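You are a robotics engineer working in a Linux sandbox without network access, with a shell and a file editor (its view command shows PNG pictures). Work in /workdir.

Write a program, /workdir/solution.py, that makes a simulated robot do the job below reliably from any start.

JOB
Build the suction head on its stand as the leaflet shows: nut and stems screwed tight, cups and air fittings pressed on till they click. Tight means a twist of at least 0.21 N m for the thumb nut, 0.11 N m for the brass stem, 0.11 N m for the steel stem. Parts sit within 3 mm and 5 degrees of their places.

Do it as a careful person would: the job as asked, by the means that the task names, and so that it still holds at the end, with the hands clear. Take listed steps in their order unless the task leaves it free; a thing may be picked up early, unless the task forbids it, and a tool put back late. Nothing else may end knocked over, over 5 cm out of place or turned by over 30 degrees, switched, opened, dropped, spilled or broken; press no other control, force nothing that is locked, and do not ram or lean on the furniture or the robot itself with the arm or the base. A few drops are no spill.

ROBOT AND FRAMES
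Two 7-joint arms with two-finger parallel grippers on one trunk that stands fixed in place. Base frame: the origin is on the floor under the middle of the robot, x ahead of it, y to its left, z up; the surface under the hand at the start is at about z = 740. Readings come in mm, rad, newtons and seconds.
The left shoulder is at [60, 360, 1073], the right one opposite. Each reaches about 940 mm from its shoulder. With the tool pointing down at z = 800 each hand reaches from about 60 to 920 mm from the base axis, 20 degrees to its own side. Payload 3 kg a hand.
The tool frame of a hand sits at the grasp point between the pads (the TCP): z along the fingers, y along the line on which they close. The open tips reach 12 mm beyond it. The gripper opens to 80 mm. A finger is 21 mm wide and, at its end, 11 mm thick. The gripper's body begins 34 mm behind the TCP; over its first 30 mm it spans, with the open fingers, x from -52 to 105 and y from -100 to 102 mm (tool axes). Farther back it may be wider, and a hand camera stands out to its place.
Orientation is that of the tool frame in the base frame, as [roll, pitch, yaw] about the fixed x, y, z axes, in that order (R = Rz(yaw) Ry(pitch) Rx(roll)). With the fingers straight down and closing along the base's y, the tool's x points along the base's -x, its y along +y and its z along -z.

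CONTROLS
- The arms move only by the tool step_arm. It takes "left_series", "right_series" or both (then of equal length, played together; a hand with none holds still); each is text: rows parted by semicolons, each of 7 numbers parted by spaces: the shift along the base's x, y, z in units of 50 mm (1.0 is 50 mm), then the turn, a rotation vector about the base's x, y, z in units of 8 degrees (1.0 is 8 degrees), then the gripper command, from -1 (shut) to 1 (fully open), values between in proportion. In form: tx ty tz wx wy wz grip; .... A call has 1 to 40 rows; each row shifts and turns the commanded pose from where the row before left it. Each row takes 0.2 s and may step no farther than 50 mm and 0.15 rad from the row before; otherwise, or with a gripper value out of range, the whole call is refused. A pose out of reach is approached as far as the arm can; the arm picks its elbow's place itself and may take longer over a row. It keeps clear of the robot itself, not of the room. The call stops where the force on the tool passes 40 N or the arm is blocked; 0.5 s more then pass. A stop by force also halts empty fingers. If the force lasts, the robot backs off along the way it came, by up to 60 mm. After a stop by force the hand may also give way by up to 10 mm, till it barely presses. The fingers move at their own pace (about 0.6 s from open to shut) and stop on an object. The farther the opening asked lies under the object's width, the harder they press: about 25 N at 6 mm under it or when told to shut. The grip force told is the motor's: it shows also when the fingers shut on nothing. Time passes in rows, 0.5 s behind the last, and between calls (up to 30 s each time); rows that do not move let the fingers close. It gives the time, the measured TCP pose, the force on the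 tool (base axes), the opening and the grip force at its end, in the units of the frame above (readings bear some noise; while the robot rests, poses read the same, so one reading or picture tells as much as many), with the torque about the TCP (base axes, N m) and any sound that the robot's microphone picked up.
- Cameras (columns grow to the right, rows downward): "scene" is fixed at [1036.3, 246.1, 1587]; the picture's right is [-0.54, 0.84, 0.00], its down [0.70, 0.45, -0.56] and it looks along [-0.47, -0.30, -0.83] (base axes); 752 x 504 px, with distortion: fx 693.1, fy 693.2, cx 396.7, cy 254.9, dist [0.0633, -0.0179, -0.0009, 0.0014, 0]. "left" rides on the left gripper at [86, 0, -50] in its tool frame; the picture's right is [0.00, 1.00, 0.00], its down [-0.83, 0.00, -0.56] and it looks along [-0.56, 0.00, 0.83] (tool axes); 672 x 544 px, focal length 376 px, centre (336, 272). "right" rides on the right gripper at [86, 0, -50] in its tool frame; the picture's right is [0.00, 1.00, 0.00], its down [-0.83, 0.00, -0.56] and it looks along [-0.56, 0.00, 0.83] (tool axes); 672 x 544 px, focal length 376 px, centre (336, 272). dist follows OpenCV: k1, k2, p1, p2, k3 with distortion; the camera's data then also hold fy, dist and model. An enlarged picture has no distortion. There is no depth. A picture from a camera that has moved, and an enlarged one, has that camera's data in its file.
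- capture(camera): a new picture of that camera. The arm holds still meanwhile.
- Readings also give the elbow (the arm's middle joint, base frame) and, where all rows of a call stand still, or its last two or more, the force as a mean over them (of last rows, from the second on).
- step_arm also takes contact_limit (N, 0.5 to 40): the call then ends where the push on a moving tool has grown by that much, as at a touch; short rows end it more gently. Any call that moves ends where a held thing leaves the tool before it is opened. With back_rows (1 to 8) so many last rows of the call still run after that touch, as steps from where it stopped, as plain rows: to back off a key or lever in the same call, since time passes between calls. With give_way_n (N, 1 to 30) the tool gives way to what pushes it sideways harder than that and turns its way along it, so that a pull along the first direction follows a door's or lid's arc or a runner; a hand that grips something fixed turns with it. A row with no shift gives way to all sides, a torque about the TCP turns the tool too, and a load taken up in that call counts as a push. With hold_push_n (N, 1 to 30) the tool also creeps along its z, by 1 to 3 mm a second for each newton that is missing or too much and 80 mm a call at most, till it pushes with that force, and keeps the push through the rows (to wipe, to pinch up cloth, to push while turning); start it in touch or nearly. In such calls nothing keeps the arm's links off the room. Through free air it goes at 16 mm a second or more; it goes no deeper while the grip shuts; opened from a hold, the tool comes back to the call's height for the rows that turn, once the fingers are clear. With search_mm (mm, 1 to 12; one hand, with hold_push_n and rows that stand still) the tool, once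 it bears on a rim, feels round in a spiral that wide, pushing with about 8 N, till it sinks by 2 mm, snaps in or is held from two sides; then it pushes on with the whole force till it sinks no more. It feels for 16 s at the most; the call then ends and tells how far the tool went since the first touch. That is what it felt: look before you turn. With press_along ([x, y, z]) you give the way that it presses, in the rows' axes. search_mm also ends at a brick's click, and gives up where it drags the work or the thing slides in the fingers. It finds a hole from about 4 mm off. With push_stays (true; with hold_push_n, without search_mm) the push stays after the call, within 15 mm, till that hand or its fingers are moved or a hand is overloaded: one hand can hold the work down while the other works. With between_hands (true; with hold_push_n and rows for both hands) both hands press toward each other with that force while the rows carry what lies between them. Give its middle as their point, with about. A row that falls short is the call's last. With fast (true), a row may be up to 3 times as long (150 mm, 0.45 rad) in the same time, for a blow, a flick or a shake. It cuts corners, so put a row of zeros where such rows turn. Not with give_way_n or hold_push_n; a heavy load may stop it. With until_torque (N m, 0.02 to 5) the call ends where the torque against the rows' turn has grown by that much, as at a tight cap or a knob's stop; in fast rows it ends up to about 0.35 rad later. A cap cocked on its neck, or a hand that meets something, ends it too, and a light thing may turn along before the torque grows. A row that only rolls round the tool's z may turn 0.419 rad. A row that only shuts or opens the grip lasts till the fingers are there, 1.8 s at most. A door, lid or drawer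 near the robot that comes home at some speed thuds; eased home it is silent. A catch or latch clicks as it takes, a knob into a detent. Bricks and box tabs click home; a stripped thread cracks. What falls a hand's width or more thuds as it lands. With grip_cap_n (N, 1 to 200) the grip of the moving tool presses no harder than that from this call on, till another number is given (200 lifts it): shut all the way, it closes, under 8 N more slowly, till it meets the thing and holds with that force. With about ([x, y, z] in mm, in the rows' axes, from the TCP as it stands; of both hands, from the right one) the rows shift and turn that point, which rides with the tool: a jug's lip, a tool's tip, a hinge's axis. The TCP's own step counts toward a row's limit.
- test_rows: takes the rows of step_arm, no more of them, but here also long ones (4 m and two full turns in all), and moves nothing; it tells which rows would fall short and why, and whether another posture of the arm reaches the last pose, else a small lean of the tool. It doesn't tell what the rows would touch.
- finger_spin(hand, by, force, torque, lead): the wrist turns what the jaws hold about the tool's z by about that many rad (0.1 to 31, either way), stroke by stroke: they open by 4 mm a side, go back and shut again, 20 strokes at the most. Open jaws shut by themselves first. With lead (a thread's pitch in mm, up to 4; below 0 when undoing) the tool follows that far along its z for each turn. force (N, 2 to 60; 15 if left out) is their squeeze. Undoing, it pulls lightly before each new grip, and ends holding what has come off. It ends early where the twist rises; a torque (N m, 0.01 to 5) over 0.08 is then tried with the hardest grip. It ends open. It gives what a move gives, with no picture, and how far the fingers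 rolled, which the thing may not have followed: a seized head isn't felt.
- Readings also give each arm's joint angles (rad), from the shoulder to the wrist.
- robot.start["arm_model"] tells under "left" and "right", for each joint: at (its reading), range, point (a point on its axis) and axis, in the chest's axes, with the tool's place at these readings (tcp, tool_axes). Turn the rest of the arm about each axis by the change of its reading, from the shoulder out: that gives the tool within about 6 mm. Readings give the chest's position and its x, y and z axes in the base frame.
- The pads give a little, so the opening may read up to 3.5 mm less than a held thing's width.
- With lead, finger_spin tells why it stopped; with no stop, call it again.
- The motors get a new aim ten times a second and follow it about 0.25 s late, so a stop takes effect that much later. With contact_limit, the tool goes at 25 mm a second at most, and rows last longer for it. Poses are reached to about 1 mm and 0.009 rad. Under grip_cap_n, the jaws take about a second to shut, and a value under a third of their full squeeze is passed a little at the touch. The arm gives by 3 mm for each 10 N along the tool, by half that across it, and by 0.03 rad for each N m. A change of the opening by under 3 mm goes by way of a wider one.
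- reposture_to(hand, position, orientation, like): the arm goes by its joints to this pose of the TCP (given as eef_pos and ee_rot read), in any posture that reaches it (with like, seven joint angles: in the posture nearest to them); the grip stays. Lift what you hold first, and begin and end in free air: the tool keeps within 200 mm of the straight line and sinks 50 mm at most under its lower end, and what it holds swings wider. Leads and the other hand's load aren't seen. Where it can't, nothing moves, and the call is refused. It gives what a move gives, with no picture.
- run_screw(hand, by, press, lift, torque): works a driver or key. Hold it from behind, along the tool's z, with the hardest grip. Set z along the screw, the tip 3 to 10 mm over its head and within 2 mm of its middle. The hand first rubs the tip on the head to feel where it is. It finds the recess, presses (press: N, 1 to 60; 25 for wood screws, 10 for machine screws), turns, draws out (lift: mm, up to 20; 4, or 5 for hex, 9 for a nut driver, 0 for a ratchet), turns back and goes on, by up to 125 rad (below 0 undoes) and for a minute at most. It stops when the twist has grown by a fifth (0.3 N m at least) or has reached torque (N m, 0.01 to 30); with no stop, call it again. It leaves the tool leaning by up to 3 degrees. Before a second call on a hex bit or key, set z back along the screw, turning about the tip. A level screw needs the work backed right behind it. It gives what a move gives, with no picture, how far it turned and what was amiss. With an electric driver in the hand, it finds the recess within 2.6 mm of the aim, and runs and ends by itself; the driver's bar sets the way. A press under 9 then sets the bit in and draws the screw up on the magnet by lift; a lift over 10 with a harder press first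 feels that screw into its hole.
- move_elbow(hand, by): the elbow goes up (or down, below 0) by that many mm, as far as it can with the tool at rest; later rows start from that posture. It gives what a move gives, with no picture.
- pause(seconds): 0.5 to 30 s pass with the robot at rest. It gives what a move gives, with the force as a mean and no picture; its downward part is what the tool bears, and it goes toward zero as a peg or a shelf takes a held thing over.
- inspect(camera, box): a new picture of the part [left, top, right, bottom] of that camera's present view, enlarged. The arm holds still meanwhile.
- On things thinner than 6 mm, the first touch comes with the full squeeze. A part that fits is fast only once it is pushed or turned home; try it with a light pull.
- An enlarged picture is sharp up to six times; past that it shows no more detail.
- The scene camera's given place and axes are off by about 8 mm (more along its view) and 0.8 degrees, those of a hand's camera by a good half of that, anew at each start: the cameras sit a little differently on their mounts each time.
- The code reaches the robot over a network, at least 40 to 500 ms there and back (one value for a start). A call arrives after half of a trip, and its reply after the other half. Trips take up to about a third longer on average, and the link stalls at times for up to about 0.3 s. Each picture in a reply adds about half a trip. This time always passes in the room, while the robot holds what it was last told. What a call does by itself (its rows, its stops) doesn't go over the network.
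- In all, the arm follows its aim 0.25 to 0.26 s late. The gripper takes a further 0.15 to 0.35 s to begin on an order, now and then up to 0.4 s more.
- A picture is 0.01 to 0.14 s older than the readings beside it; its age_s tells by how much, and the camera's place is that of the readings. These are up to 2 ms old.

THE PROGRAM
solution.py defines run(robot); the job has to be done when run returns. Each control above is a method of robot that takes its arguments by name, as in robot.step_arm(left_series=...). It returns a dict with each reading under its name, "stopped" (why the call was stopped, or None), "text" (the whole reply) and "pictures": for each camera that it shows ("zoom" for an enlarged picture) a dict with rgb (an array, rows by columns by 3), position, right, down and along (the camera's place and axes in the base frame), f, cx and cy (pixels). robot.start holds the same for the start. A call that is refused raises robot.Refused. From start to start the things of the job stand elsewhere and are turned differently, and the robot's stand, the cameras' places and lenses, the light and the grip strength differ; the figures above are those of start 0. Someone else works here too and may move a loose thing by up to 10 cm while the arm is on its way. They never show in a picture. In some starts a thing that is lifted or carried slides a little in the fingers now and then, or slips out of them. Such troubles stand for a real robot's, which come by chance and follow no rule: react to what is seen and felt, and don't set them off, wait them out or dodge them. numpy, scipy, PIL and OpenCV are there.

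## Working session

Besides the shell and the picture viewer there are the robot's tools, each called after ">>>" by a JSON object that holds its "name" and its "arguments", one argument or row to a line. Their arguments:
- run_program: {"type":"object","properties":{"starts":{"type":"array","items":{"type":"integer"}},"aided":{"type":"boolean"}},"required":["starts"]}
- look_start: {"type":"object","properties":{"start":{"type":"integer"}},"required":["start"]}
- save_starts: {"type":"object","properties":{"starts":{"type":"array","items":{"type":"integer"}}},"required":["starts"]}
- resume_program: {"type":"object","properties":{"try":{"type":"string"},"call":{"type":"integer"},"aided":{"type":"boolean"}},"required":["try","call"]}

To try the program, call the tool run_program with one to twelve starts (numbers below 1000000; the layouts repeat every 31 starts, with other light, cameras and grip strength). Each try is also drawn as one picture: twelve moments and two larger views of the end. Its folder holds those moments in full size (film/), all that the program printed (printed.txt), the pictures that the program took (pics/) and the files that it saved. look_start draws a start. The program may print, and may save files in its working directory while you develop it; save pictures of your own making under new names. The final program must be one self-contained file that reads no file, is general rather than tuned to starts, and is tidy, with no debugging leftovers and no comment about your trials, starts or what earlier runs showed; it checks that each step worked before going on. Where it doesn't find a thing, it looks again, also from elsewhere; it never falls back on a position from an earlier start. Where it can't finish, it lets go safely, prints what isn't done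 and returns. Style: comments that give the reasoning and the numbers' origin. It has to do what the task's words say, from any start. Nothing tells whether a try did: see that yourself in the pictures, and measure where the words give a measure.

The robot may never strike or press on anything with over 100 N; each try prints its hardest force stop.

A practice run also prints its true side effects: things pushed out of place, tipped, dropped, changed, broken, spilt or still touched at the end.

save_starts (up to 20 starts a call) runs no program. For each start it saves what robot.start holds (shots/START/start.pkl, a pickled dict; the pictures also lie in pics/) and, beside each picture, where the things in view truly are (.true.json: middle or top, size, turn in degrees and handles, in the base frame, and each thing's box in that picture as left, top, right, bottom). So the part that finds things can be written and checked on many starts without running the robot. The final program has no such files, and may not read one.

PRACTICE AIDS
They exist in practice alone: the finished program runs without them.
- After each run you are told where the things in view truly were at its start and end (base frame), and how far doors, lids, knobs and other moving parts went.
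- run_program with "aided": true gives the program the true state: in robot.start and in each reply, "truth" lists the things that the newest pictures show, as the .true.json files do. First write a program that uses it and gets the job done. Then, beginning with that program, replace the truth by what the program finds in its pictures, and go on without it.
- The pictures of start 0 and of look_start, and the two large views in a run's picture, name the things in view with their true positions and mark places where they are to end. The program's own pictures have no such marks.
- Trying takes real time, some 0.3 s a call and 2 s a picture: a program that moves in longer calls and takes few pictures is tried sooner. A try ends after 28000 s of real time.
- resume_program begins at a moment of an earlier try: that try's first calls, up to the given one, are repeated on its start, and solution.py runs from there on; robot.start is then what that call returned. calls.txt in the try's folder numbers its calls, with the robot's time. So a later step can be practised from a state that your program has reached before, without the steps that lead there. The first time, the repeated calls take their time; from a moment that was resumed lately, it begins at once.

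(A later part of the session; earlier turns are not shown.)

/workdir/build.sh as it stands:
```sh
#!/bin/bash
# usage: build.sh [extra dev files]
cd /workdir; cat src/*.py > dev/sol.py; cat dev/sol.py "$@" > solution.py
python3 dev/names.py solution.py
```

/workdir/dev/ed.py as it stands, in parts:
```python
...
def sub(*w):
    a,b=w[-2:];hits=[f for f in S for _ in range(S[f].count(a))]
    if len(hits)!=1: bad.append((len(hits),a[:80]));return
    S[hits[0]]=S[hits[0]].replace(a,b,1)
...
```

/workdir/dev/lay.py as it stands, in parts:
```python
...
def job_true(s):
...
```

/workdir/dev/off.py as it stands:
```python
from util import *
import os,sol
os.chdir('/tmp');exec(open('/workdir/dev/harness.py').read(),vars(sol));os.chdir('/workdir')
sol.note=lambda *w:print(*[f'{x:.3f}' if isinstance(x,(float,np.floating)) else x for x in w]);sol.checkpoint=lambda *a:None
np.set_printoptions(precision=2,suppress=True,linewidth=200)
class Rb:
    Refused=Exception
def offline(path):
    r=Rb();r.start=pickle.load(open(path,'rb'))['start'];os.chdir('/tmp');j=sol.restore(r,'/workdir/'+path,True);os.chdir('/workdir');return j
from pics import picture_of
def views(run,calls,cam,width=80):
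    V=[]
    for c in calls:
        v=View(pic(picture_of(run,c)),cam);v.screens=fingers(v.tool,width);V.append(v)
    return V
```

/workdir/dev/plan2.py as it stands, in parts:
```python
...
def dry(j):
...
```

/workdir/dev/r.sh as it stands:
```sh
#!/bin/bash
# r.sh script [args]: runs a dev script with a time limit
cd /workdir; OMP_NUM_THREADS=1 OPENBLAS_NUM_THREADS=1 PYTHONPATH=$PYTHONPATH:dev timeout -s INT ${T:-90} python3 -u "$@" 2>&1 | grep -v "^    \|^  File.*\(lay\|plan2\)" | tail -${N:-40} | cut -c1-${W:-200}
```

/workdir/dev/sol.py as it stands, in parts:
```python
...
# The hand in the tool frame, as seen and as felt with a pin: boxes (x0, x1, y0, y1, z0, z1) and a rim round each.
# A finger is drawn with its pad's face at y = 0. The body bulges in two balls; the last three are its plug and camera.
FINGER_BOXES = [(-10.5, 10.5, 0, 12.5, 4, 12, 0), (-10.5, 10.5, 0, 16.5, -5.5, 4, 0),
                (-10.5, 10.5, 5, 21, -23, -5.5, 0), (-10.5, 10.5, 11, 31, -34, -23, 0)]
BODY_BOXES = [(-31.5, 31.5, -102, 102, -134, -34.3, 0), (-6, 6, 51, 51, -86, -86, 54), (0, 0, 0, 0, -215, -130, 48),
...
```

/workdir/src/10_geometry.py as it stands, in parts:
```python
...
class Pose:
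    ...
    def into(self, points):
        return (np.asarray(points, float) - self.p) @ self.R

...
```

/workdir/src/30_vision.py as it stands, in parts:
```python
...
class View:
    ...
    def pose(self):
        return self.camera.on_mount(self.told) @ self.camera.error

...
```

```bash
cd /workdir && cat src/60_grips.py; cat src/50_space.py
```

```text
# ---------------------------------------------------------------------------
# Choosing a grip that is free both where the part is and where it is to go.
# ---------------------------------------------------------------------------

HOVER = 50.0  # so far above a grip the camera has the part near the middle of its picture


class Grip:
    """The tool's pose on a part that has spin 0, and the width between the pads."""

    def __init__(self, local, width, cost, along=0.0, thin=False):
        self.local, self.width, self.cost, self.along, self.thin = local, width, cost, along, thin
        self.endwise = abs(local.R[2, 1]) > 0.5

    def tool(self, pose, spin):
        return pose @ upright([self.along, 0, 0], spin) @ self.local

    def as_held(self, hold, spin):
        """The grip that this one has become, with the part at that pose in the tool frame."""
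        return Grip((hold @ upright([self.along, 0, 0], spin)).inverse(), self.width, self.cost, self.along)

    def suits(self, part):
        """The pads meet the part before anything else of the hand does, and cover enough of it."""
        points = self.tool(Pose(), np.pi / 2 * (part.shape is FLANGE)).into(part.shape.cloud)
        touching = np.abs(np.abs(points[:, 1]) - self.width / 2) < 1.0
        held = points[touching & under_pads(points, 2.5), 1]
        return held.min(initial=0) < 0 < held.max(initial=0) and Hand(self.width + 4).gap(Pose(), points, 5) > 1

    def depth(self, part):
        """How far inside the pads' outline they meet the part."""
        plumb = [self.along, self.width / 2 - 1.2, 0] + UP * np.arange(0, 20, 0.2)[:, None]
        x, _, z = self.tool(Pose(), 0).into(plumb[part.shape.distance(plumb) < 0]).T
        return np.minimum(10.5 - np.abs(x), 12 - z).max()


def under_pads(points, margin):
    return (np.abs(points[:, 0]) < 10.5 - margin) & (points[:, 2] > -5.5 + margin) & (points[:, 2] < 12 - margin)


def band_grip(band, pitch, offset, cost):
    """The pads on one of a part's bands, the hand tipped about the closing line and set off to one side."""
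    along, lowest, width = band
    tool, heights = Pose([offset, 0, 0], pitched(0, pitch)), np.arange(-20, 20, 0.1)
    tool = tool.raised(lowest - heights[under_pads(tool.into(heights[:, None] * UP), 0)].min(initial=20))
    if abs(pitch) < 1.2:
        # A tipped finger's corner must stay above what the part stands on.
        tool = tool.raised(max(0.0, 1.3 - Hand(0).lowest(tool, fingers_only=True)))
    return Grip(tool, width, cost, along, 0 < lowest < 2)


@functools.lru_cache(None)
def band_grips(part, pitches, offsets=(0, 3, -3, 6, -6, 8, -8, 9.5, -9.5, 11, -11)):
    """Cheapest first. Tipped with the camera's side up, the hand has more room and a steeper view than the other way."""
    grips = [band_grip(band, pitch, offset, 0.5 * rank + 2.5 * abs(pitch) + 0.3 * (pitch < 0) + 0.12 * abs(offset))
             for (rank, band), pitch, offset in itertools.product(enumerate(part.bands), pitches, offsets)
             if (band[1] < 0) == (abs(pitch) > np.pi / 2)]
    # A thin part that the pads meet with their last 2 mm slips out; 5 mm hold it safely.
    grips = [grip for grip in grips if grip.suits(part) and not (grip.thin and grip.depth(part) < 2.5)]
    for grip in grips:
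        grip.cost += 0.8 * max(0.0, 5 - grip.depth(part)) if grip.thin else 0.0
    return sorted(grips, key=lambda grip: grip.cost)


@functools.lru_cache(None)
def end_grips(part):
    """A lying part between its two ends, for where there is no room beside it."""
    height = part.shape.cloud[:, 2].max()
    grips = [Grip(Pose([above, aside, height / 2], [[0, 0, -1], [-side, 0, 0], [0, side, 0]]), height, 3 + 0.12 * (above + abs(aside)))
             for above, aside, side in itertools.product((0, 3, 5, 7, 9), (0, 4, -4, 8, -8), (1, -1))]
    return sorted((grip for grip in grips if grip.suits(part)), key=lambda grip: grip.cost)


def mounting_grips(part):
    """What is screwed on has to lie along the tool's z. Between the cups only a hand tipped far over has room."""
    if part.twist:
        return band_grips(part, (0,), (0,))
    grips = band_grips(part, (0, 0.15, -0.15, 0.3, -0.3, 0.45) + (0.85, 0.95, 1.05, 1.15, 1.25) * (part.shape is FITTING))
    # A finger that came down on the tool arm would keep a fitting from going home.
    return [grip for grip in grips if part.shape is not FITTING or Hand(0).lowest(grip.local, True) > part.entry + 2.5]


def moving_grips(part):
    """To set a lying part up, the hand is tipped one way as it takes it and the other way as it sets it down."""
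    if part.pose.tilt < 0.5:
        return band_grips(part, (0, 0.15, -0.15, 0.3, -0.3, 0.45, -0.45, 0.6, 0.75, 0.9))
    grips = band_grips(part, tuple(side * pitch for pitch in np.arange(0.3, 2.9, 0.05) for side in (1, -1)))
    return grips + end_grips(part) if part.pose.lying else grips


# The hand at one end of a plan: turned by spin about the part's axis, and opened so far. The way is the shift
# from there to free air: it goes up, and then perhaps out to the side.
Stance = collections.namedtuple("Stance", "cost spin opening way")


class Plan:
    """Which arm takes a part with which grip, and how it stands at the part and at the goal."""

    def __init__(self, arm, grip, take, leave, goal, skew=0.0):
        self.arm, self.grip, self.take, self.leave, self.goal, self.skew = arm, grip, take, leave, goal, skew
        self.cost = grip.cost + take.cost + leave.cost

    def turned(self, pose):
        """The part's pose at a goal: it is turned about its axis by what the two stances differ."""
        return pose @ upright([0, 0, 0], self.leave.spin - self.take.spin)


def shifts_along(way):
    """The gap to what a part stands on is left aside by counting from 4 mm up."""
    up, out = way * UP, way * [1, 1, 0]
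    return [UP * height for height in (4, 15, 28) if height < way[2]] \
        + [up + out * share for share in ((0, 0.15, 0.3, 0.6, 1) if out.any() else (0,))]


class Planner:
    SPINS = np.arange(24) * np.pi / 12

    def __init__(self, bench, part, things=None):
        self.bench, self.part = bench, part
        self.things = [thing for thing in things or bench.things() if thing is not part]
        # The same questions come up again and again.
        self.space, self.room, self.best_stance = map(functools.lru_cache(None), (self.space, self.room, self.best_stance))
        # Where there is no room to grip a lying rod square, the fingers may turn it as they shut. A disc would turn away.
        skews = (0.3, -0.3, 0.5, -0.5) if part.pose.lying and part.shape in (BRASS_STEM, STEEL_STEM, FITTING) else ()
        self.skews = {part.pose: 0.0} | {part.skewed(skew): skew for skew in skews}
        self.screens = [thing for thing in self.things if thing.gap(part.cloud[::9]) < 70]

    def spins(self, grip, pose):
        """The tool arm is gripped across; a part that doesn't stand is gripped with the closing line level."""
        if self.part.shape is ARM:
            return [0.0, np.pi]
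        if abs(np.sin(pose.tilt)) < 0.25:
            return [] if grip.endwise else self.SPINS
        return bearing(pose.R[2]) + np.array([0, 0.3, -0.3, 0.6, -0.6] if grip.endwise else [0, np.pi])

    def space(self, arm, pose):
        return Space(self.bench, arm, self.things, pose.p)

    def ways(self, tool):
        """With their prices: straight up; or, for a hand tipped by over 45 degrees, just off the seat and then back."""
        yield 0.0, UP * max(HOVER, self.part.entry + 15)
        if tool.axis[2] > -0.7:
            yield 1.0, UP * (self.part.entry + 4) - 70 * unit(tool.axis * [1, 1, 0])

    def room(self, grip, pose, spin):
        """The stance with the most room for the hand and the part on their way; None where there is none."""
        space, tool, skew, found = self.space(self.bench.working, pose), grip.tool(pose, spin), self.skews.get(pose), []
        cloud = self.part.cloud if skew else pose.out(self.part.shape.cloud)
        for play, price in ((14, 0.6), (22, 0.3), (32, 0)) if skew else ((4, 1.5), (7, 0.6), (14, 0)):
            opening = min(grip.width + play, 80)
            if space.hand_gap(tool, opening, 2) < 1.0:
                break
            for toll, way in self.ways(tool):
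                shifts = shifts_along(way)
                gap = min(space.hand_gap(tool.shifted(shift), opening, 6) for shift in shifts)
                own = min(Hand(opening).gap(tool.shifted(shift), cloud, 3.5) for shift in [0 * UP] + shifts[:3])
                if gap > 1.2 and own > 1.5 and all(Thing(self.part.shape, pose.shifted(shift)).gap(space.cloud) > -1
                                                   for shift in shifts if shift[2] > self.part.entry + 3):
                    found.append(Stance(price + toll + 0.4 * max(0, 5 - min(gap, own + 2)), spin, opening, way))
                    break
        best = min(found, key=lambda stance: stance.cost, default=None)
        if best and skew is not None:
            # Before it is taken, the part is to be seen from the way's end.
            seen = in_sight(cloud[::len(cloud) // 20], (tool.shifted(best.way) @ LENS).p, self.screens).mean()
            best = best._replace(cost=best.cost + 4 * max(0.0, 0.8 - seen))
        return best

    def best_stance(self, arm, grip, pose, spins=None):
        """The best way for this arm to have the part there, at one of the spins or at any; None if there is none."""
        choices, best = [], None
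        for spin in spins or self.spins(grip, pose):
            tool = grip.tool(pose, spin)
            if tool.axis[2] < -0.3 and arm.joints.may_reach(tool) and not self.bench.has_failed(tool):
                # The middle of the wrist's range lies 0.78 rad to the inside of the arm's direction.
                aside = wrap(yaw_and_lean(tool.R)[0] - bearing(tool.p - arm.joints.shoulder) + 0.78 * arm.side)
                # The camera is best on the side of the tool arm's hub.
                blind = self.part.shape is ARM and abs(wrap(spin)) > 1
                choices.append((0.06 * aside ** 2 + 0.5 * (1 + tool.axis[2]) + 0.3 * blind, spin, tool))
        for cost, spin, tool in sorted(choices, key=lambda choice: choice[0]):
            space = self.space(arm, pose)
            stance = None if best and cost >= best.cost - 0.05 else self.room(grip, pose, spin)
            if stance and (not best or cost + stance.cost < best.cost):
                # The elbow may drift, so an arm that passes within 35 mm of things costs more.
                room = space.arm_room(tool)
                cost += stance.cost + 0.04 * max(0.0, 35 - room)
                if room > 8 and (not best or cost < best.cost) and space.reaches(tool.shifted(stance.way).raised(30)):
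                    best = stance._replace(cost=cost)
        return best

    def clears_table(self, grip, pose):
        """A quick first test, which holds for any place on the table."""
        tools = (grip.tool(pose, spin) for spin in self.spins(grip, pose)[:5])
        return any(tool.axis[2] < -0.3 and Hand(grip.width + 4).lowest(tool) > self.bench.table + 1 for tool in tools)

    def clearing(self, grips, start, goals):
        return [grip for grip in grips if goals and self.clears_table(grip, start) and self.clears_table(grip, goals[0][1])]

    def leading_on(self, places, grips, goals):
        """Those of the places from which the part can be brought on to one of the goals."""
        grips = self.clearing(grips, places[0][1], goals) if places else []
        return [(cost, place) for cost, place in places if grips and self.plan_from(place, grips, goals)]

    def can_hold(self, grips, pose, dearest=np.inf):
        stances = (self.best_stance(arm, grip, pose) for grip in grips for arm in self.bench.arms)
        return any(stance and stance.cost < dearest for stance in stances)

    def leave(self, arm, grip, spin, goals, dearest=np.inf):
        """The cheapest of the goals for a part held like that, as (stance, goal); None if there is none."""
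        best = None
        for cost, goal in goals:
            if cost < dearest - 0.2:
                # With holes to line up, the turn at the goal follows from the turn at the start.
                keyed = self.part.period and goal.tilt < 0.01
                stance = self.best_stance(arm, grip, goal, tuple(spin + np.arange(0, 6.2, self.part.period)) if keyed else None)
                if stance and cost + stance.cost < dearest:
                    dearest = cost + stance.cost
                    best = (stance._replace(cost=dearest), goal)
        return best

    def plan(self, grips, goals):
        """The cheapest plan to bring the part to one of the goals, given as (cost, pose); None if there is none."""
        grips = self.clearing(grips, self.part.pose, goals)
        for start, skew in self.skews.items() if grips else ():
            free = not skew or Thing(self.part.shape, start.raised(3)).gap(self.space(self.bench.working, start).cloud) > 0
            plan = self.plan_from(start, grips, goals) if free else None
            if plan:
                return plan
        return None

    def plan_from(self, start, grips, goals):
        best, least = None, min(cost for cost, _ in goals)
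        for grip, arm in itertools.product(grips, self.bench.arms):
            toll = self.bench.toll(arm)
            spare = best.cost - grip.cost - toll if best else np.inf
            # A single goal is the seat. There is least room there, so it is tried first.
            if spare < least + 0.3 or len(goals) == 1 and not self.part.period and not self.leave(arm, grip, 0, goals, spare):
                continue
            for spins in [(spin,) for spin in self.spins(grip, start)] if self.part.period else [None]:
                take = spare > least + 0.3 and self.best_stance(arm, grip, start, spins)
                leave = take and self.leave(arm, grip, take.spin, goals, spare - take.cost)
                if leave:
                    best = Plan(arm, grip, take._replace(cost=take.cost + toll), *leave, self.skews.get(start, 0.0))
                    spare = best.cost - grip.cost - toll
        return best

    # Where no grip is free, the shut fingers push the part over the mat to where one is.

    def pushed(self, point, push):
        """Where the part gets. Pushed off its middle, it turns too: its friction is spread over its whole face."""
        points = self.part.pose.out(self.part.shape.points)
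        centre, spread = points.mean(0), points[:, :2].var(0).sum()
        lever = np.cross(point - centre, unit(push))[2]
        share = spread / (spread + lever ** 2)
        return self.part.pose.turned(UP * share * length(push) * lever / spread, centre).shifted(push * share)

    def pusher(self, point, push):
        """An arm, and its pose 5 mm short of the part; None where there is no room.
        The tips pass 3 mm over the table or, behind a part that is high enough, as much over the plate or the tray."""
        bench, hand, cloud = self.bench, Hand(0), self.part.cloud
        heights = [3] + [height for height in (13, TRAY_TOP + 3) if height + 6 < np.ptp(cloud[:, 2])]
        shifts = [push * share for share in np.linspace(0, 1, 7)] + shifts_along(UP * HOVER)
        for height, pitch, spin in itertools.product(heights, (0, 0.3, -0.3, 0.6, 0.9), np.arange(4) * np.pi / 2):
            tool = Pose(point, pitched(bearing(push) + spin, pitch))
            tool = tool.raised(cloud[:, 2].min() + height - hand.lowest(tool))
            while (gap := min(hand.gap(tool.raised(above), cloud, 6) for above in (0, 15, 30))) < 5:
                tool = tool.shifted(-unit(push) * (5.5 - gap))
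            space = self.space(bench.working, self.part.pose)
            if not bench.has_failed(tool) and all(space.hand_gap(tool.shifted(shift), 0, 3) > 2 for shift in shifts):
                for arm in sorted(bench.arms, key=bench.toll):
                    if all(self.space(arm, self.part.pose).reaches(tool.shifted(shift)) for shift in (0 * UP, push, UP * 80)):
                        return arm, tool
        return None

    def shove(self):
        """A push after which the part can be gripped, or else one that gets it farther out into the open,
        as (arm, tool, push, goal); None if there is none."""
        def openness(pose):
            """How far the part is from anything tall, up to the hand's half width and a margin."""
            return np.linalg.norm((tall - pose.out(part.shape.middle))[:, :2], axis=1).min(initial=120)

        part, cloud = self.part, self.space(self.bench.working, self.part.pose).cloud
        centre, gap = part.pose.out(part.shape.points.mean(0)), min(5, part.gap(cloud) - 0.5)
        lines, alone = [(centre, level(angle)) for angle in self.SPINS], Planner(self.bench, part, self.bench.fixed())
        if part.shape is ARM:
            lines = [(centre + part.pose.R[:, 0] * along, part.pose.R[:, 1] * side) for along in (0, -30, -55, 30, 60) for side in (1, -1)]
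        pushes = [(point, way * distance) for distance, (point, way) in itertools.product((30, 45, 60, 80), lines)]
        tall, second_best = cloud[cloud[:, 2] > self.bench.table + 30], None
        if part.shape is not ARM:
            # What may roll doesn't go quite where it is pushed, so the ways that lead out into the open come first.
            pushes.sort(key=lambda shove: 0.3 * length(shove[1]) - openness(self.pushed(*shove)))
        for point, push in pushes:
            poses = [self.pushed(point, push * share) for share in (0.2, 0.4, 0.6, 0.8, 1)]
            if all(Thing(part.shape, pose).gap(cloud) > gap for pose in poses) and self.bench.mat[Chart.cells(poses[-1].p)] > 25:
                pusher = self.pusher(point, push + 5 * unit(push))
                shove = pusher and (*pusher, push + 5 * unit(push), poses[-1])
                if shove and alone.can_hold(moving_grips(part), poses[-2], 3.5):
                    return shove
                if shove and not second_best and openness(poses[-1]) > openness(part.pose) + 10:
                    second_best = shove
        return second_best

# ---------------------------------------------------------------------------
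# Free space: how near a pose comes to things, and ways from one pose to another.
# ---------------------------------------------------------------------------

class Space:
    """What one arm has to keep clear of, as it is known now."""

    FAR = 30.0  # gaps are told up to this width
    LOW = 78.0  # this height clears any loose part (64 mm at most), also one that isn't where it was seen
    TRAVEL_GAP = 20.0  # over half a row's step, so that nothing is passed through between two rows

    def __init__(self, bench, arm, things=None, around=None):
        """The other arm counts as at home: it is sent there before this one moves."""
        self.arm, self.table, self.leaflet, self.stand = arm, bench.table, bench.leaflet, bench.stand
        self.cloud = np.concatenate([thing.cloud for thing in things or bench.things()])
        self.tops = np.concatenate([thing.cloud[::3] for thing in things or bench.things() if thing is not bench.leaflet])
        if around is not None:
            self.cloud = self.cloud[np.linalg.norm(self.cloud[:, :2] - around[:2], axis=1) < 230]
        other = bench.other(arm)
        balls, radii, _ = other.joints.body(other.joints.solve(bench.home(other)))
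        # The robot lets no arm come nearer than 120 mm to the other's shoulder.
        self.balls, self.radii = np.r_[balls, [other.joints.shoulder]], np.r_[radii, 120]

    def hand_gap(self, tool, width, most=FAR):
        hand = Hand(width)
        return min(hand.lowest(tool) - self.table, hand.gap(tool, self.cloud, most))

    def thing_gap(self, thing):
        return min(self.FAR, thing.gap(self.cloud), thing.cloud[:, 2].min() - self.table)

    def arm_gap(self, angles):
        centres, radii, count = self.arm.joints.body(angles)
        apart = np.linalg.norm(centres[:, None] - self.balls, axis=2) - radii[:, None] - self.radii
        wall = WALL - self.stand.pose.into(centres)[:, 1] - radii
        gaps = [apart.min(), wall.min()]
        for centre, radius, leaflet in zip(centres[:count], radii, self.leaflet.distance(centres[:count])):
            gaps += [leaflet - radius, centre[2] - radius - self.table]
            if centre[2] - radius < self.table + 170:  # the finished head is 143 mm high
                gaps.append(np.linalg.norm(self.tops - centre, axis=1).min() - radius)
        return min(gaps)

    def arm_room(self, tool):
        """How far the arm keeps from the wall, the things on the bench and the other arm; below 0 if out of reach."""
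        angles = self.arm.joints.solve(tool) if self.arm.joints.may_reach(tool) else None
        if angles is None:
            return -1.0
        # A forearm that has to turn by more than a right angle tends to wind the arm up; that counts as little room.
        return min(self.arm_gap(angles), 9.0 if abs(angles[4]) > 1.6 else np.inf)

    def reaches(self, tool):
        return self.arm_room(tool) > 8

    def gap(self, tool):
        """For the hand as it is now, with its load."""
        gap = self.hand_gap(tool, max(self.arm.width, self.arm.order))
        return min(gap, self.thing_gap(Thing(self.arm.load.shape, tool @ self.arm.hold))) if self.arm.load else gap

    def allows(self, poses, onward=None):
        """Straight above its two ends a way may pass close to things. The elbow drifts along it,
        and has to end so that the arm has room at the onward pose too."""
        ends = [(end, min(6, self.gap(end) - 1)) for end in (self.arm.pose, poses[-1])]
        angles = self.arm.angles
        arm_gap = min(5, self.arm_gap(angles) - 1)
        for pose in poses:
            angles = self.arm.joints.solve(pose, angles)
            need = min(gap + 0.3 * length((pose.p - end.p)[:2]) + 40 * length(turn_of(pose.R @ end.R.T)) for end, gap in ends)
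            if angles is None or self.arm_gap(angles) < arm_gap or self.gap(pose) < min(need, self.TRAVEL_GAP):
                return False
        if Joints.wound_up(angles) and not Joints.wound_up(self.arm.angles):
            return False
        angles = self.arm.joints.solve(onward, angles) if onward else angles
        return not onward or angles is not None and self.arm_gap(angles) > 6

    def lowest(self, tool):
        """Height of the lowest point of the hand and its load above the table."""
        load = [(tool @ self.arm.hold).out(self.arm.load.shape.cloud)[:, 2].min()] if self.arm.load else []
        return min([Hand(self.arm.width).lowest(tool)] + load) - self.table

    def sagging(self, poses):
        """A load that slips should not fall far, so its way is let down wherever there is room."""
        poses, heights = [self.arm.pose] + poses, []
        for pose in poses:
            least = max(end.p[2] - 0.7 * length((end.p - pose.p)[:2]) for end in (poses[0], poses[-1]))
            while pose.p[2] - 10 > least and self.lowest(pose) - 10 > self.LOW and self.gap(pose.raised(-10)) > self.TRAVEL_GAP + 5:
                pose = pose.raised(-10)
            heights.append(pose.p[2])
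        # Rising by 30 mm, a row that goes 36 mm across stays under the 50 mm allowed.
        rows = np.arange(len(poses))
        heights = (np.array(heights) - 30 * np.abs(rows - rows[:, None])).max(1)
        sagging = [pose.raised(min(0.0, height - pose.p[2])) for pose, height in zip(poses, heights)][1:]
        return sagging if self.allows(sagging) else poses[1:]

    def route(self, goal, onward=None, step=36):
        """Up, across and down, as low as may be."""
        start = self.arm.pose
        for height in (0, self.LOW, 130, 175, 230, 300, 360):
            if height == 0 and length(goal.p[:2] - start.p[:2]) > 30:
                continue
            a, b = (end.raised(max(0.0, height - self.lowest(end))) for end in (start, goal))
            # The last choice is by a place in front of the shoulder, where the wrist is free to turn.
            detour = Pose([520, 130 * self.arm.side, max(a.p[2], b.p[2])], tool_axes(-0.6 * self.arm.side))
            for corners, long_way in (([a, b], False), ([a, b], True), ([a, detour, b], False)):
                legs = zip([start] + corners, corners + [goal])
                poses = [pose for c, d in legs if c is not d and (length(c.p - d.p) > 0.1 or c.R.tolist() != d.R.tolist())
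                         for pose in line(c, d, step, long_way and c is a and d is b)]
                if self.allows(poses or [goal], onward):
                    return self.sagging(poses) if poses and self.arm.load else poses
        return None
```

```bash
cd /workdir && ./build.sh dev/harness.py; T=200 W=230 dev/r.sh dev/h5.py; cat dev/ed.py; cat dev/harness.py | head -60
```

```text
/036_start52 spacer 65.8 [(np.float64(4.2), 'spacer', [-9.0, 29.0, 10.0])]
/037_start92 brass stem 35.1 [(np.float64(6.2), 'brass stem', [-0.0, 11.0, 10.0]), (np.float64(8.6), 'steel stem', [-11.0, 64.0, -25.0])]
038_start100 thumb nut 42.6 [(np.float64(2.5), 'tool arm', [45.0, -68.0, -49.0]), (np.float64(6.2), 'thumb nut', [1.0, -15.0, 5.0]), (np.float64(6.8), 'washer', [55.0, -73.0, -57.0])]
/038_start99 steel stem 31.4 [(np.float64(1.3), 'fix', [33.0, 100.0, -39.0]), (np.float64(6.1), 'steel stem', [9.0, 10.0, 12.0])]
039_start125 brass stem 35.7 [(np.float64(2.5), 'tool flange', [-45.0, 64.0, -47.0]), (np.float64(6.0), 'steel stem', [-3.0, -55.0, -23.0]), (np.float64(6.6), 'brass stem', [0.0, 11.0, 12.0])]
039_start127 outer air fitting 27.6 [(np.float64(0.3), 'fix', [-45.0, -61.0, -49.0]), (np.float64(6.4), 'outer air fitting', [1.0, 7.0, 10.0])]
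039_start131 thumb nut 43.6 [(np.float64(1.7), 'tool arm', [44.0, -68.0, -49.0]), (np.float64(6.0), 'washer', [54.0, -73.0, -57.0]), (np.float64(6.7), 'thumb nut', [-0.0, -15.0, 5.0])]
043_start192 steel stem 32.0 [(np.float64(3.4), 'fix', [24.0, 105.0, -39.0]), (np.float64(6.7), 'steel stem', [9.0, 9.0, 13.0])]
044_start187 brass stem 36.0 [(np.float64(5.5), 'steel stem', [12.0, -53.0, -20.0]), (np.float64(6.8), 'brass stem', [0.0, -11.0, 5.0]), (np.float64(11.1), 'tool flange', [-60.0, 49.0, -50.0])]
044_start216 tool flange 22.0 [(np.float64(2.9), 'tool flange', [-12.0, 9.0, 14.0])]
044_start216 brass stem 36.2 [(np.float64(7.3), 'brass stem', [-0.0, -11.0, 7.0]), (np.float64(8.3), 'steel stem', [-11.0, 63.0, -25.0])]
046_start280 brass stem 35.4 [(np.float64(5.2), 'steel stem', [12.0, -54.0, -25.0]), (np.float64(6.5), 'brass stem', [1.0, 11.0, 5.0]), (np.float64(11.2), 'tool flange', [-60.0, 50.0, -49.0])]
046_start282 black cup 43.1 [(np.float64(1.1), 'tool arm', [31.0, 90.0, -33.0]), (np.float64(6.6), 'black cup', [13.0, -17.0, 15.0]), (np.float64(9.7), 'spacer', [26.0, 94.0, -25.0])]
046_start309 brass stem 35.4 [(np.float64(5.5), 'brass stem', [-1.0, 12.0, 9.0]), (np.float64(8.0), 'steel stem', [-12.0, 65.0, -26.0])]
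import glob,atexit,sys
S={f:open(f).read() for f in glob.glob('/workdir/src/*.py')};bad=[]
def sub(*w):
    a,b=w[-2:];hits=[f for f in S for _ in range(S[f].count(a))]
    if len(hits)!=1: bad.append((len(hits),a[:80]));return
    S[hits[0]]=S[hits[0]].replace(a,b,1)
@atexit.register
def save():
    if bad: print('EDIT FAILED, nothing written',bad);return
    for f in S: open(f,'w').write(S[f])

import pickle,time,os,glob
np.set_printoptions(precision=2,suppress=True,linewidth=200)
LOG=open('log.txt','w',buffering=1)
def note(*w):
    LOG.write(f'[{Spy.calls} t={Spy.t:.0f} cpu={time.process_time():.0f}] '+' '.join(f'{x:.3f}' if isinstance(x,(float,np.floating)) else str(x) for x in w).replace('np.float64','').replace('array','')+'\n')
class Spy:
    calls=0;t=0;truth=None
    def __init__(s,r,start=None): s.r=r;s.start=start or r.start;s.Refused=r.Refused;s.all=open('texts.txt','w',buffering=1)
    def __getattr__(s,n):
        def f(**k):
            if Spy.calls>760: raise KeyError('dev limit')
            r=getattr(s.r,n)(**k);Spy.calls+=1;Spy.t=r.get('time_s',Spy.t)
            if 'truth' in r: Spy.truth=r['truth']
            s.all.write(f'#{Spy.calls} {n} '+str({a:(b if len(str(b))<90 else str(b)[:60]+'...x%d'%(str(b).count(';')+1)) for a,b in k.items()})+'\n'+(r['text'] if 'pictures' not in r or not r['pictures'] else '')+'\n')
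            for l in r['text'].split('\n'):
                if l.startswith(('sound','heard','hardest','microph')) or 'leant' in l or 'thud' in l or 'crack' in l: note('  >>',l) if l!=getattr(Spy,'last',0) else 0;Spy.last=l
            return r
        return f
def P2(p): return p and (p.p,p.R)
def P1(p): return p and Pose(*p)
def checkpoint(job,label):
    if job.bench.stand is None: return
    b=job.bench
    d=dict(start=b.arms[0].robot.start,calls=Spy.calls,table=b.table,swing=b.swing,fix=[P2(t.pose) for t in(b.stand,b.tray,b.leaflet)],mat=b.mat.astype('f2'),bare=np.packbits(b.bare),parts=[(P2(p.pose),p.done,p.examined,p.last_place) for p in b.parts],
      more=[(p.clicked,p.misses) for p in b.parts],blocked=[P2(t) for t in b.blocked],amore=[(a.hover,P2(a.origin)) for a in b.arms],
      arms=[(P2(a.camera.error),a.camera.cast,a.camera.shift,a.order,a.load and b.parts.index(a.load),P2(a.hold),P2(a.taken),a.camera.known,a is b.working,P2(a.pose),a.angles,a.width,
      a.plan and ({k:(P2(v) if isinstance(v,Pose) else v) for k,v in vars(a.plan.grip).items()},tuple(a.plan.take),tuple(a.plan.leave),P2(a.plan.goal))) for a in b.arms])
    d['start']={k:({c:{x:(np.zeros(y.shape,'u1')[:,:,:0] if x=='rgb' else y) for x,y in q.items()} for c,q in v.items()} if k=='pictures' else v) for k,v in d['start'].items()}
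    pickle.dump(d,open(f'state_{Spy.calls}.pkl','wb'));note('CHECKPOINT',label)
def restore(robot,path,offline=False):
    d=pickle.load(open(path,'rb'));Spy.calls=d['calls']
    job=Job(Spy(robot,d['start']));b=job.bench;b.table=d['table'];b.swing=d.get('swing',0.);b.mat=d['mat'].astype('f4');b.bare=np.unpackbits(d['bare'])[:b.mat.size].reshape(b.mat.shape)>0
    b.stand,b.tray,b.leaflet=[Thing(s,P1(p)) for s,p in zip((STAND,TRAY,LEAFLET),d['fix'])]
    for p,(q,p.done,p.examined,p.last_place) in zip(b.parts,d['parts']): p.pose=P1(q)
    for p,(p.clicked,m) in zip(b.parts,d.get('more',[])): p.misses=[x if isinstance(x,tuple) else (x,0.) for x in m]
    b.blocked=[P1(t) for t in d.get('blocked',[])]
    for a,(a.hover,o) in zip(b.arms,d.get('amore',[])): a.origin=P1(o)
    for a,(e,a.camera.cast,a.camera.shift,a.order,load,hold,taken,a.camera.known,w,pose,a.angles,a.width,pl) in zip(b.arms,d['arms']):
        a.camera.shift=np.r_[a.camera.shift,0][:4];a.handled=None if load is None else b.parts[load];a.camera.error=P1(e);a.load=None if load is None else b.parts[load];a.hold=P1(hold);a.taken=P1(taken);a.pose=P1(pose)
        if pl and len(pl)==4:
            g=Grip.__new__(Grip);g.__dict__.update(pl[0]);g.local=P1(g.local);a.plan=Plan(a,g,Stance(*pl[1]),Stance(*pl[2]),P1(pl[3]))
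        if w: b.working=a
    if not offline:
        r=robot.start if 'left_eef_pos' in robot.start else b.arms[0].robot.pause(seconds=.5)
        for a in b.arms: a.read(r)
    return job
real_run=run
def run(robot):
    import traceback
    try: real_run(Spy(robot))
    except Exception: note('CRASH',traceback.format_exc());print('CRASH',traceback.format_exc()[-300:])
```

```bash
cd /workdir && ./build.sh >/dev/null; ls shots | tr '\n' ' '; (time (T=560 N=40 W=260 dev/r.sh dev/lay.py $(seq 0 15) > /tmp/a0.txt & T=560 N=40 W=260 dev/r.sh dev/lay.py $(seq 16 30) > /tmp/a1.txt; wait)) 2>&1 | grep real; cat /tmp/a0.txt /tmp/a1.txt
```

```text
0 1 10 11 12 13 14 15 16 17 18 19 2 20 21 22 23 24 25 26 27 28 29 3 30 4 5 6 7 8 9 real	0m1.607s
Traceback (most recent call last):
AttributeError: 'Job' object has no attribute 'assemble'
Traceback (most recent call last):
AttributeError: 'Job' object has no attribute 'assemble'
```

```bash
cd /workdir && cat dev/plan2.py | head -70
```

```text
# dry run of the decisions on true layouts
from off import *
from t6 import truth_of,setup
def job_for(run):
    s=int(run.split('start')[1]);r=Rb();r.start=pickle.load(open(f'shots/{s%31}/start.pkl','rb'))
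    j=Job(r);b=j.bench;V,known,b.table=setup(run);b.stand,b.tray,b.leaflet=known;b.mat=mat_outline(V,b.table);b.arms[0].camera.known=True
    f='dev/cache_parts_'+os.path.basename(run)+'.pkl'
    if os.path.exists(f):
        for p,q in zip(b.parts,pickle.load(open(f,'rb'))): p.pose=q
    n=sol.note;sol.note=lambda *w:0;b.survey(V,b.workplace());sol.note=n;pickle.dump([p.pose for p in b.parts],open(f,'wb'))
    return j
def dry(j):
    b=j.bench;H=j.hands
    def take(part,plan): b.working=plan.arm;plan.arm.camera.known=True;return True
    def put(part,plan): part.pose=plan.turned(plan.goal)
    def mount(part,plan): part.pose=b.seat(part);part.done=True
    def ex(part): part.examined=True
    def seek(part): print('SEEK',part.name);part.pose=b.seat(part);part.done=True
    H.take,H.put_down,H.mount,H.withdraw,b.examine,b.seek,H.centre,j.inspect=take,put,mount,lambda *a:0,ex,seek,lambda p,_:print('centre',p.arm.name,p.grip.local.axis,p.take) or True,lambda:0
    b.look_round=lambda *a:0
    def shove(part,arm,tool,push,goal): part.pose=goal
    H.shove=shove
    t=time.time();j.assemble();print(f'{time.time()-t:.1f}s')
if __name__=='__main__':
  for run in sys.argv[1:]:
    print(run);dry(job_for(run))
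```

```bash
cd /workdir && sed -i 's/t=time.time();j.assemble();/t=time.time();j.mount_all();j.centre();/' dev/plan2.py; (time (T=560 N=40 W=260 dev/r.sh dev/lay.py $(seq 0 15) > /tmp/a0.txt & T=560 N=40 W=260 dev/r.sh dev/lay.py $(seq 16 30) > /tmp/a1.txt; wait)) 2>&1 | grep real; cat /tmp/a0.txt /tmp/a1.txt
```

```text
real	9m20.457s
0 [635.  50.] 10 orange cup✗x3, orange cup(l7), steel stem(l2), black cup(l1), orange cup(l6) 90.2s 
1 [685.  50.] 11 brass stem(l1), steel stem(l1) 33.5s 
2 [735.  50.] 24 washer(l6), orange cup(l3), outer air fitting(l2) 24.4s 
3 [685.  50.] 6 thumb nut(r3) 22.6s 
4 [635.  50.] 8 spacer(l4), brass stem(l1) 25.3s 
missing outer air fitting
5 [590. 166.] 22 tool arm✗x2, SHOVE tool arm, steel stem(l0), brass stem(l1) 35.2s 
6 [635.  50.] 1 [tool arm 5.52], thumb nut(l3), brass stem(l1), steel stem✗x2, steel stem(l7), steel stem(r6 skew) 61.6s 
7 [635.  50.] 16 brass stem✗, brass stem(l6), orange cup(l2), brass stem(l6) 74.9s 
8 [590. 166.] 16 outer air fitting(l0) 27.6s 
9 [635.   0.] 16 tool flange(r6), steel stem(r0) 35.4s 
Traceback (most recent call last):
  File "/workdir/dev/sol.py", line 2645, in mount_all
  File "/workdir/dev/sol.py", line 2608, in persist
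  File "/workdir/dev/sol.py", line 2645, in <lambda>
  File "/workdir/dev/sol.py", line 2549, in advance
  File "/workdir/dev/sol.py", line 1997, in plan
  File "/workdir/dev/sol.py", line 2008, in plan_from
  File "/workdir/dev/sol.py", line 1986, in leave
  File "/workdir/dev/sol.py", line 1958, in best_stance
  File "/workdir/dev/sol.py", line 1349, in reaches
  File "/workdir/dev/sol.py", line 1342, in arm_room
  File "/workdir/dev/sol.py", line 1157, in solve
KeyboardInterrupt
16 [590. 166.] 23 outer air fitting(l1), brass stem(l1) 32.2s 
17 [635.   0.] 8 brass stem(l0), outer air fitting(l1) 38.4s 
18 [635.  50.] 4 inner air fitting✗x2, inner air fitting(r7), [inner air fitting 7.22] 70.6s 
19 [661.  95.] 27 steel stem(l1), thumb nut(l2) 23.3s 
20 [635.   0.] 10 steel stem(r0) 39.0s 
21 [661.  95.] 16 spacer(l5), steel stem(l0), orange cup(l1), outer air fitting(l1) 26.9s 
22 [635.   0.] 18 orange cup(l1) 17.7s 
23 [590. 166.] 12 orange cup(l4), brass stem(l4) 32.1s 
24 [635.  50.] 9 brass stem(l1), thumb nut(r2) 27.0s 
25 [590. 166.] 4 orange cup(l1), inner air fitting(l1) 32.8s 
26 [635. 100.] 14 black cup✗x7, SHOVE black cup, tool flange(l5), steel stem(l1), black cup(l3) 77.0s 
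27 [635.   0.] 15 outer air fitting(r2) 22.7s 
28 [635.  50.] 5 brass stem(l0), [washer 3.6], outer air fitting(l0) 45.3s 
29 [635.  50.] 14 black cup✗x2, black cup(l8), brass stem(r1), orange cup(r4), thumb nut(l2), black cup(r4) 63.9s 
Traceback (most recent call last):
  File "/workdir/dev/sol.py", line 910, in find_stand
  File "/workdir/dev/sol.py", line 837, in best_match
  File "/workdir/dev/sol.py", line 808, in likeness
  File "/workdir/dev/sol.py", line 302, in look
  File "/workdir/dev/sol.py", line 344, in hides
  File "/workdir/dev/sol.py", line 325, in distance
  File "/workdir/dev/sol.py", line 287, in distance
  File "/workdir/dev/sol.py", line 226, in distance
KeyboardInterrupt
```

```bash
cd /workdir/dev && cat > e.py <<'EOF'
from ed import *
sub("(-10.5, 10.5, 11, 31, -34, -23, 0)]","(-10.5, 10.5, 11, 48, -34, -23, 0)]")
sub("# A finger is drawn with its pad's face at y = 0. The body bulges in two balls; the last three are its plug and camera.",
"# A finger is drawn from its tip to its slide, with its pad's face at y = 0.\n# The body bulges in two balls; the last three are its plug and camera.")
EOF
python3 e.py; cd ..; ./build.sh dev/harness.py; (T=1500 N=40 W=260 nohup dev/r.sh dev/lay.py $(seq 0 15) > /tmp/b0.txt 2>&1 &) ; (T=1500 N=40 W=260 nohup dev/r.sh dev/lay.py $(seq 16 30) > /tmp/b1.txt 2>&1 &); sleep 570
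```

```text
(no output)
```

```bash
sleep 45; cat /tmp/b0.txt /tmp/b1.txt; pgrep -af lay.py
```

```text
14772 /bin/bash dev/r.sh dev/lay.py 0 1 2 3 4 5 6 7 8 9 10 11 12 13 14 15
14775 /bin/bash dev/r.sh dev/lay.py 16 17 18 19 20 21 22 23 24 25 26 27 28 29 30
14778 timeout -s INT 1500 python3 -u dev/lay.py 16 17 18 19 20 21 22 23 24 25 26 27 28 29 30
14781 timeout -s INT 1500 python3 -u dev/lay.py 0 1 2 3 4 5 6 7 8 9 10 11 12 13 14 15
```

```bash
for i in $(seq 1 50); do pgrep -f "python3.13 -u dev/lay.py" >/dev/null || break; sleep 10; done; cat /tmp/b0.txt /tmp/b1.txt
```

```text
0 [635.  50.] 10 orange cup✗x3, orange cup(l7), steel stem(l2), black cup(l1), orange cup(l6) 94.8s 
1 [685.  50.] 11 brass stem(l1), steel stem(l1) 27.7s 
2 [735.  50.] 24 washer(l6), orange cup(l3), outer air fitting(l2) 28.9s 
3 [685.  50.] 6 thumb nut(r3) 31.6s 
4 [635.  50.] 8 spacer(l4), brass stem(l1) 31.0s 
missing outer air fitting
5 [590. 166.] 22 tool arm✗x2, SHOVE tool arm, steel stem(l0), brass stem(l1) 39.9s 
6 [635.  50.] 1 [tool arm 5.52], thumb nut(l3), brass stem(l1), steel stem✗x2, steel stem(l7), steel stem(r6 skew) 60.2s 
7 [635.  50.] 16 brass stem✗, brass stem(l7), orange cup(l2), brass stem(l6) 74.8s 
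8 [590. 166.] 16 outer air fitting(l0) 29.8s 
9 [635.   0.] 16 tool flange(r6), steel stem(r0) 33.6s 
10 [635.   0.] 17 spacer✗, tool flange(l2), spacer(r5), black cup✗x7, SHOVE black cup, black cup✗x4, black cup(r7), black cup(r3), outer air fitting(l1) 117.4s 
11 [635.   0.] 18 spacer(r6), steel stem(l1), orange cup(l1), black cup(l1) 30.4s 
12 [661.  95.] 3 black cup(r2), orange cup(r2), steel stem(r1), brass stem✗x2, brass stem(l5), brass stem(l4) 70.7s 
13 [590. 166.] 9 brass stem(l1), steel stem(l0), orange cup(l1) 28.0s 
14 [735. -50.] 14 tool flange(r5), brass stem(r1), black cup(r1), outer air fitting(r0), thumb nut(l2) 35.4s 
15 [590. 166.] 21 black cup(l2) 19.2s 
```

```bash
pgrep -af "lay.py"; cat /tmp/b1.txt; ps -o etime,time,cmd -p 14780
```

```text
16 [590. 166.] 23 outer air fitting(l1), brass stem(l1) 30.8s 
17 [635.   0.] 8 brass stem(l0), outer air fitting(l1) 36.5s 
18 [635.  50.] 4 inner air fitting✗x2, inner air fitting(r7), [inner air fitting 7.33] 72.4s 
19 [661.  95.] 27 steel stem(l1), thumb nut(l2) 29.1s 
20 [635.   0.] 10 steel stem(r0) 48.6s 
21 [661.  95.] 16 spacer(l5), steel stem(l0), orange cup(l1), outer air fitting(l1) 28.5s 
22 [635.   0.] 18 orange cup(l1) 20.2s 
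23 [590. 166.] 12 orange cup(l4), brass stem(l4) 34.1s 
24 [635.  50.] 9 brass stem(l1), thumb nut(r2) 34.2s 
25 [590. 166.] 4 orange cup(l1), inner air fitting(l1) 29.4s 
26 [635. 100.] 14 black cup✗x7, SHOVE black cup, tool flange(l5), steel stem(l1), black cup(l3) 74.1s 
27 [635.   0.] 15 outer air fitting(r2) 21.4s 
28 [635.  50.] 5 brass stem(l0), [washer 3.6], outer air fitting(l0) 42.6s 
29 [635.  50.] 14 black cup✗x2, black cup(l8), [spacer 3.55], brass stem(r1), black cup(r5), orange cup(r4), thumb nut(l2) 57.7s 
Traceback (most recent call last):
  File "/workdir/dev/sol.py", line 2646, in mount_all
  File "/workdir/dev/sol.py", line 2616, in persist
sol.Setback: there are too many steps to mount the tool flange
    ELAPSED     TIME CMD
```

```bash
cd /workdir && cat > dev/h6.py <<'EOF'
from lay import *
j,off=job_true(int(sys.argv[1]))
if len(sys.argv)>2: sol.FINGER_BOXES[3]=(-10.5,10.5,11,31,-34,-23,0)
n=[0]
def note(*w):
    print(*w);n[0]+=1
    if n[0]>16: sys.exit()
sol.note=note
for p in j.bench.parts: print(p.name,j.bench.stand.pose.into(p.pose.p).round(),round(p.pose.tilt,2))
dry(j)
EOF
(T=250 N=32 dev/r.sh dev/h6.py 30 > /tmp/c0.txt & T=250 N=18 dev/r.sh dev/h6.py 30 old > /tmp/c1.txt; wait); cat /tmp/c0.txt; echo; cat /tmp/c1.txt; ls runs | awk -F'start' '{ if ($2 % 31 == 30) print }'
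```

```text
tool flange [-212.   16.    0.] 0.0
spacer [-37. -25.   0.] 0.0
tool arm [-120.  252.    0.] 0.0
washer [ 35. -30.   0.] 0.0
thumb nut [-144.  128.    0.] 0.0
brass stem [ 25. 189.   0.] 0.0
steel stem [ 84. 161.   0.] 0.0
black cup [-87. -25.   0.] 0.0
orange cup [117.  49.  10.] 0.0
inner air fitting [293. -15.   0.] 0.0
outer air fitting [ 92. -22.   0.] 0.0
aside spacer 12 None
aside brass stem 8 ('left', np.float64(0.23), array([ 0.,  0., -1.]), array([ 0. ,  0. , 31.5]), array([648., -12., 740.]), 0.0, 0.0, (35.6, array([ 0.,  0., 50.])))
aside spacer 12 None
aside steel stem 8 ('left', np.float64(0.18), array([ 0.,  0., -1.]), array([ 0. ,  0. , 31.5]), array([600., -92., 740.]), 0.0, 0.0, (31.6, array([ 0.,  0., 50.])))
aside spacer 12 None
aside steel stem 8 ('left', np.float64(0.1), array([ 0.,  0., -1.]), array([ 0. ,  0. , 31.5]), array([600., -60., 740.]), 0.0, 0.0, (31.6, array([ 0.,  0., 50.])))
aside spacer 12 None
aside steel stem 8 ('left', np.float64(0.18), array([ 0.,  0., -1.]), array([ 0. ,  0. , 31.5]), array([600., -92., 740.]), 0.0, 0.0, (31.6, array([ 0.,  0., 50.])))
aside spacer 12 None
aside steel stem 8 ('left', np.float64(0.1), array([ 0.,  0., -1.]), array([ 0. ,  0. , 31.5]), array([600., -60., 740.]), 0.0, 0.0, (31.6, array([ 0.,  0., 50.])))
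aside spacer 12 None
aside steel stem 8 ('left', np.float64(0.18), array([ 0.,  0., -1.]), array([ 0. ,  0. , 31.5]), array([600., -92., 740.]), 0.0, 0.0, (31.6, array([ 0.,  0., 50.])))
aside spacer 12 None
aside steel stem 8 ('left', np.float64(0.1), array([ 0.,  0., -1.]), array([ 0. ,  0. , 31.5]), array([600., -60., 740.]), 0.0, 0.0, (31.6, array([ 0.,  0., 50.])))
aside spacer 12 None
aside steel stem 8 ('left', np.float64(0.18), array([ 0.,  0., -1.]), array([ 0. ,  0. , 31.5]), array([600., -92., 740.]), 0.0, 0.0, (31.6, array([ 0.,  0., 50.])))
aside spacer 12 None

outer air fitting [ 92. -22.   0.] 0.0
aside spacer 12 None
aside brass stem 8 ('left', np.float64(0.23), array([ 0.,  0., -1.]), array([ 0. ,  0. , 31.5]), array([648., -12., 740.]), 0.0, 0.0, (35.6, array([ 0.,  0., 50.])))
aside spacer 12 None
aside steel stem 8 ('left', np.float64(0.18), array([ 0.,  0., -1.]), array([ 0. ,  0. , 31.5]), array([600., -92., 740.]), 0.0, 0.0, (31.6, array([ 0.,  0., 50.])))
aside spacer 12 None
aside steel stem 8 ('left', np.float64(0.1), array([ 0.,  0., -1.]), array([ 0. ,  0. , 31.5]), array([600., -60., 740.]), 0.0, 0.0, (31.6, array([ 0.,  0., 50.])))
aside spacer 12 None
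aside steel stem 8 ('left', np.float64(0.18), array([ 0.,  0., -1.]), array([ 0. ,  0. , 31.5]), array([600., -92., 740.]), 0.0, 0.0, (31.6, array([ 0.,  0., 50.])))
aside spacer 12 None
aside steel stem 8 ('left', np.float64(0.1), array([ 0.,  0., -1.]), array([ 0. ,  0. , 31.5]), array([600., -60., 740.]), 0.0, 0.0, (31.6, array([ 0.,  0., 50.])))
aside spacer 12 None
aside steel stem 8 ('left', np.float64(0.18), array([ 0.,  0., -1.]), array([ 0. ,  0. , 31.5]), array([600., -92., 740.]), 0.0, 0.0, (31.6, array([ 0.,  0., 50.])))
aside spacer 12 None
aside steel stem 8 ('left', np.float64(0.1), array([ 0.,  0., -1.]), array([ 0. ,  0. , 31.5]), array([600., -60., 740.]), 0.0, 0.0, (31.6, array([ 0.,  0., 50.])))
aside spacer 12 None
aside steel stem 8 ('left', np.float64(0.18), array([ 0.,  0., -1.]), array([ 0. ,  0. , 31.5]), array([600., -92., 740.]), 0.0, 0.0, (31.6, array([ 0.,  0., 50.])))
aside spacer 12 None
037_start92
044_start216
046_start309
```

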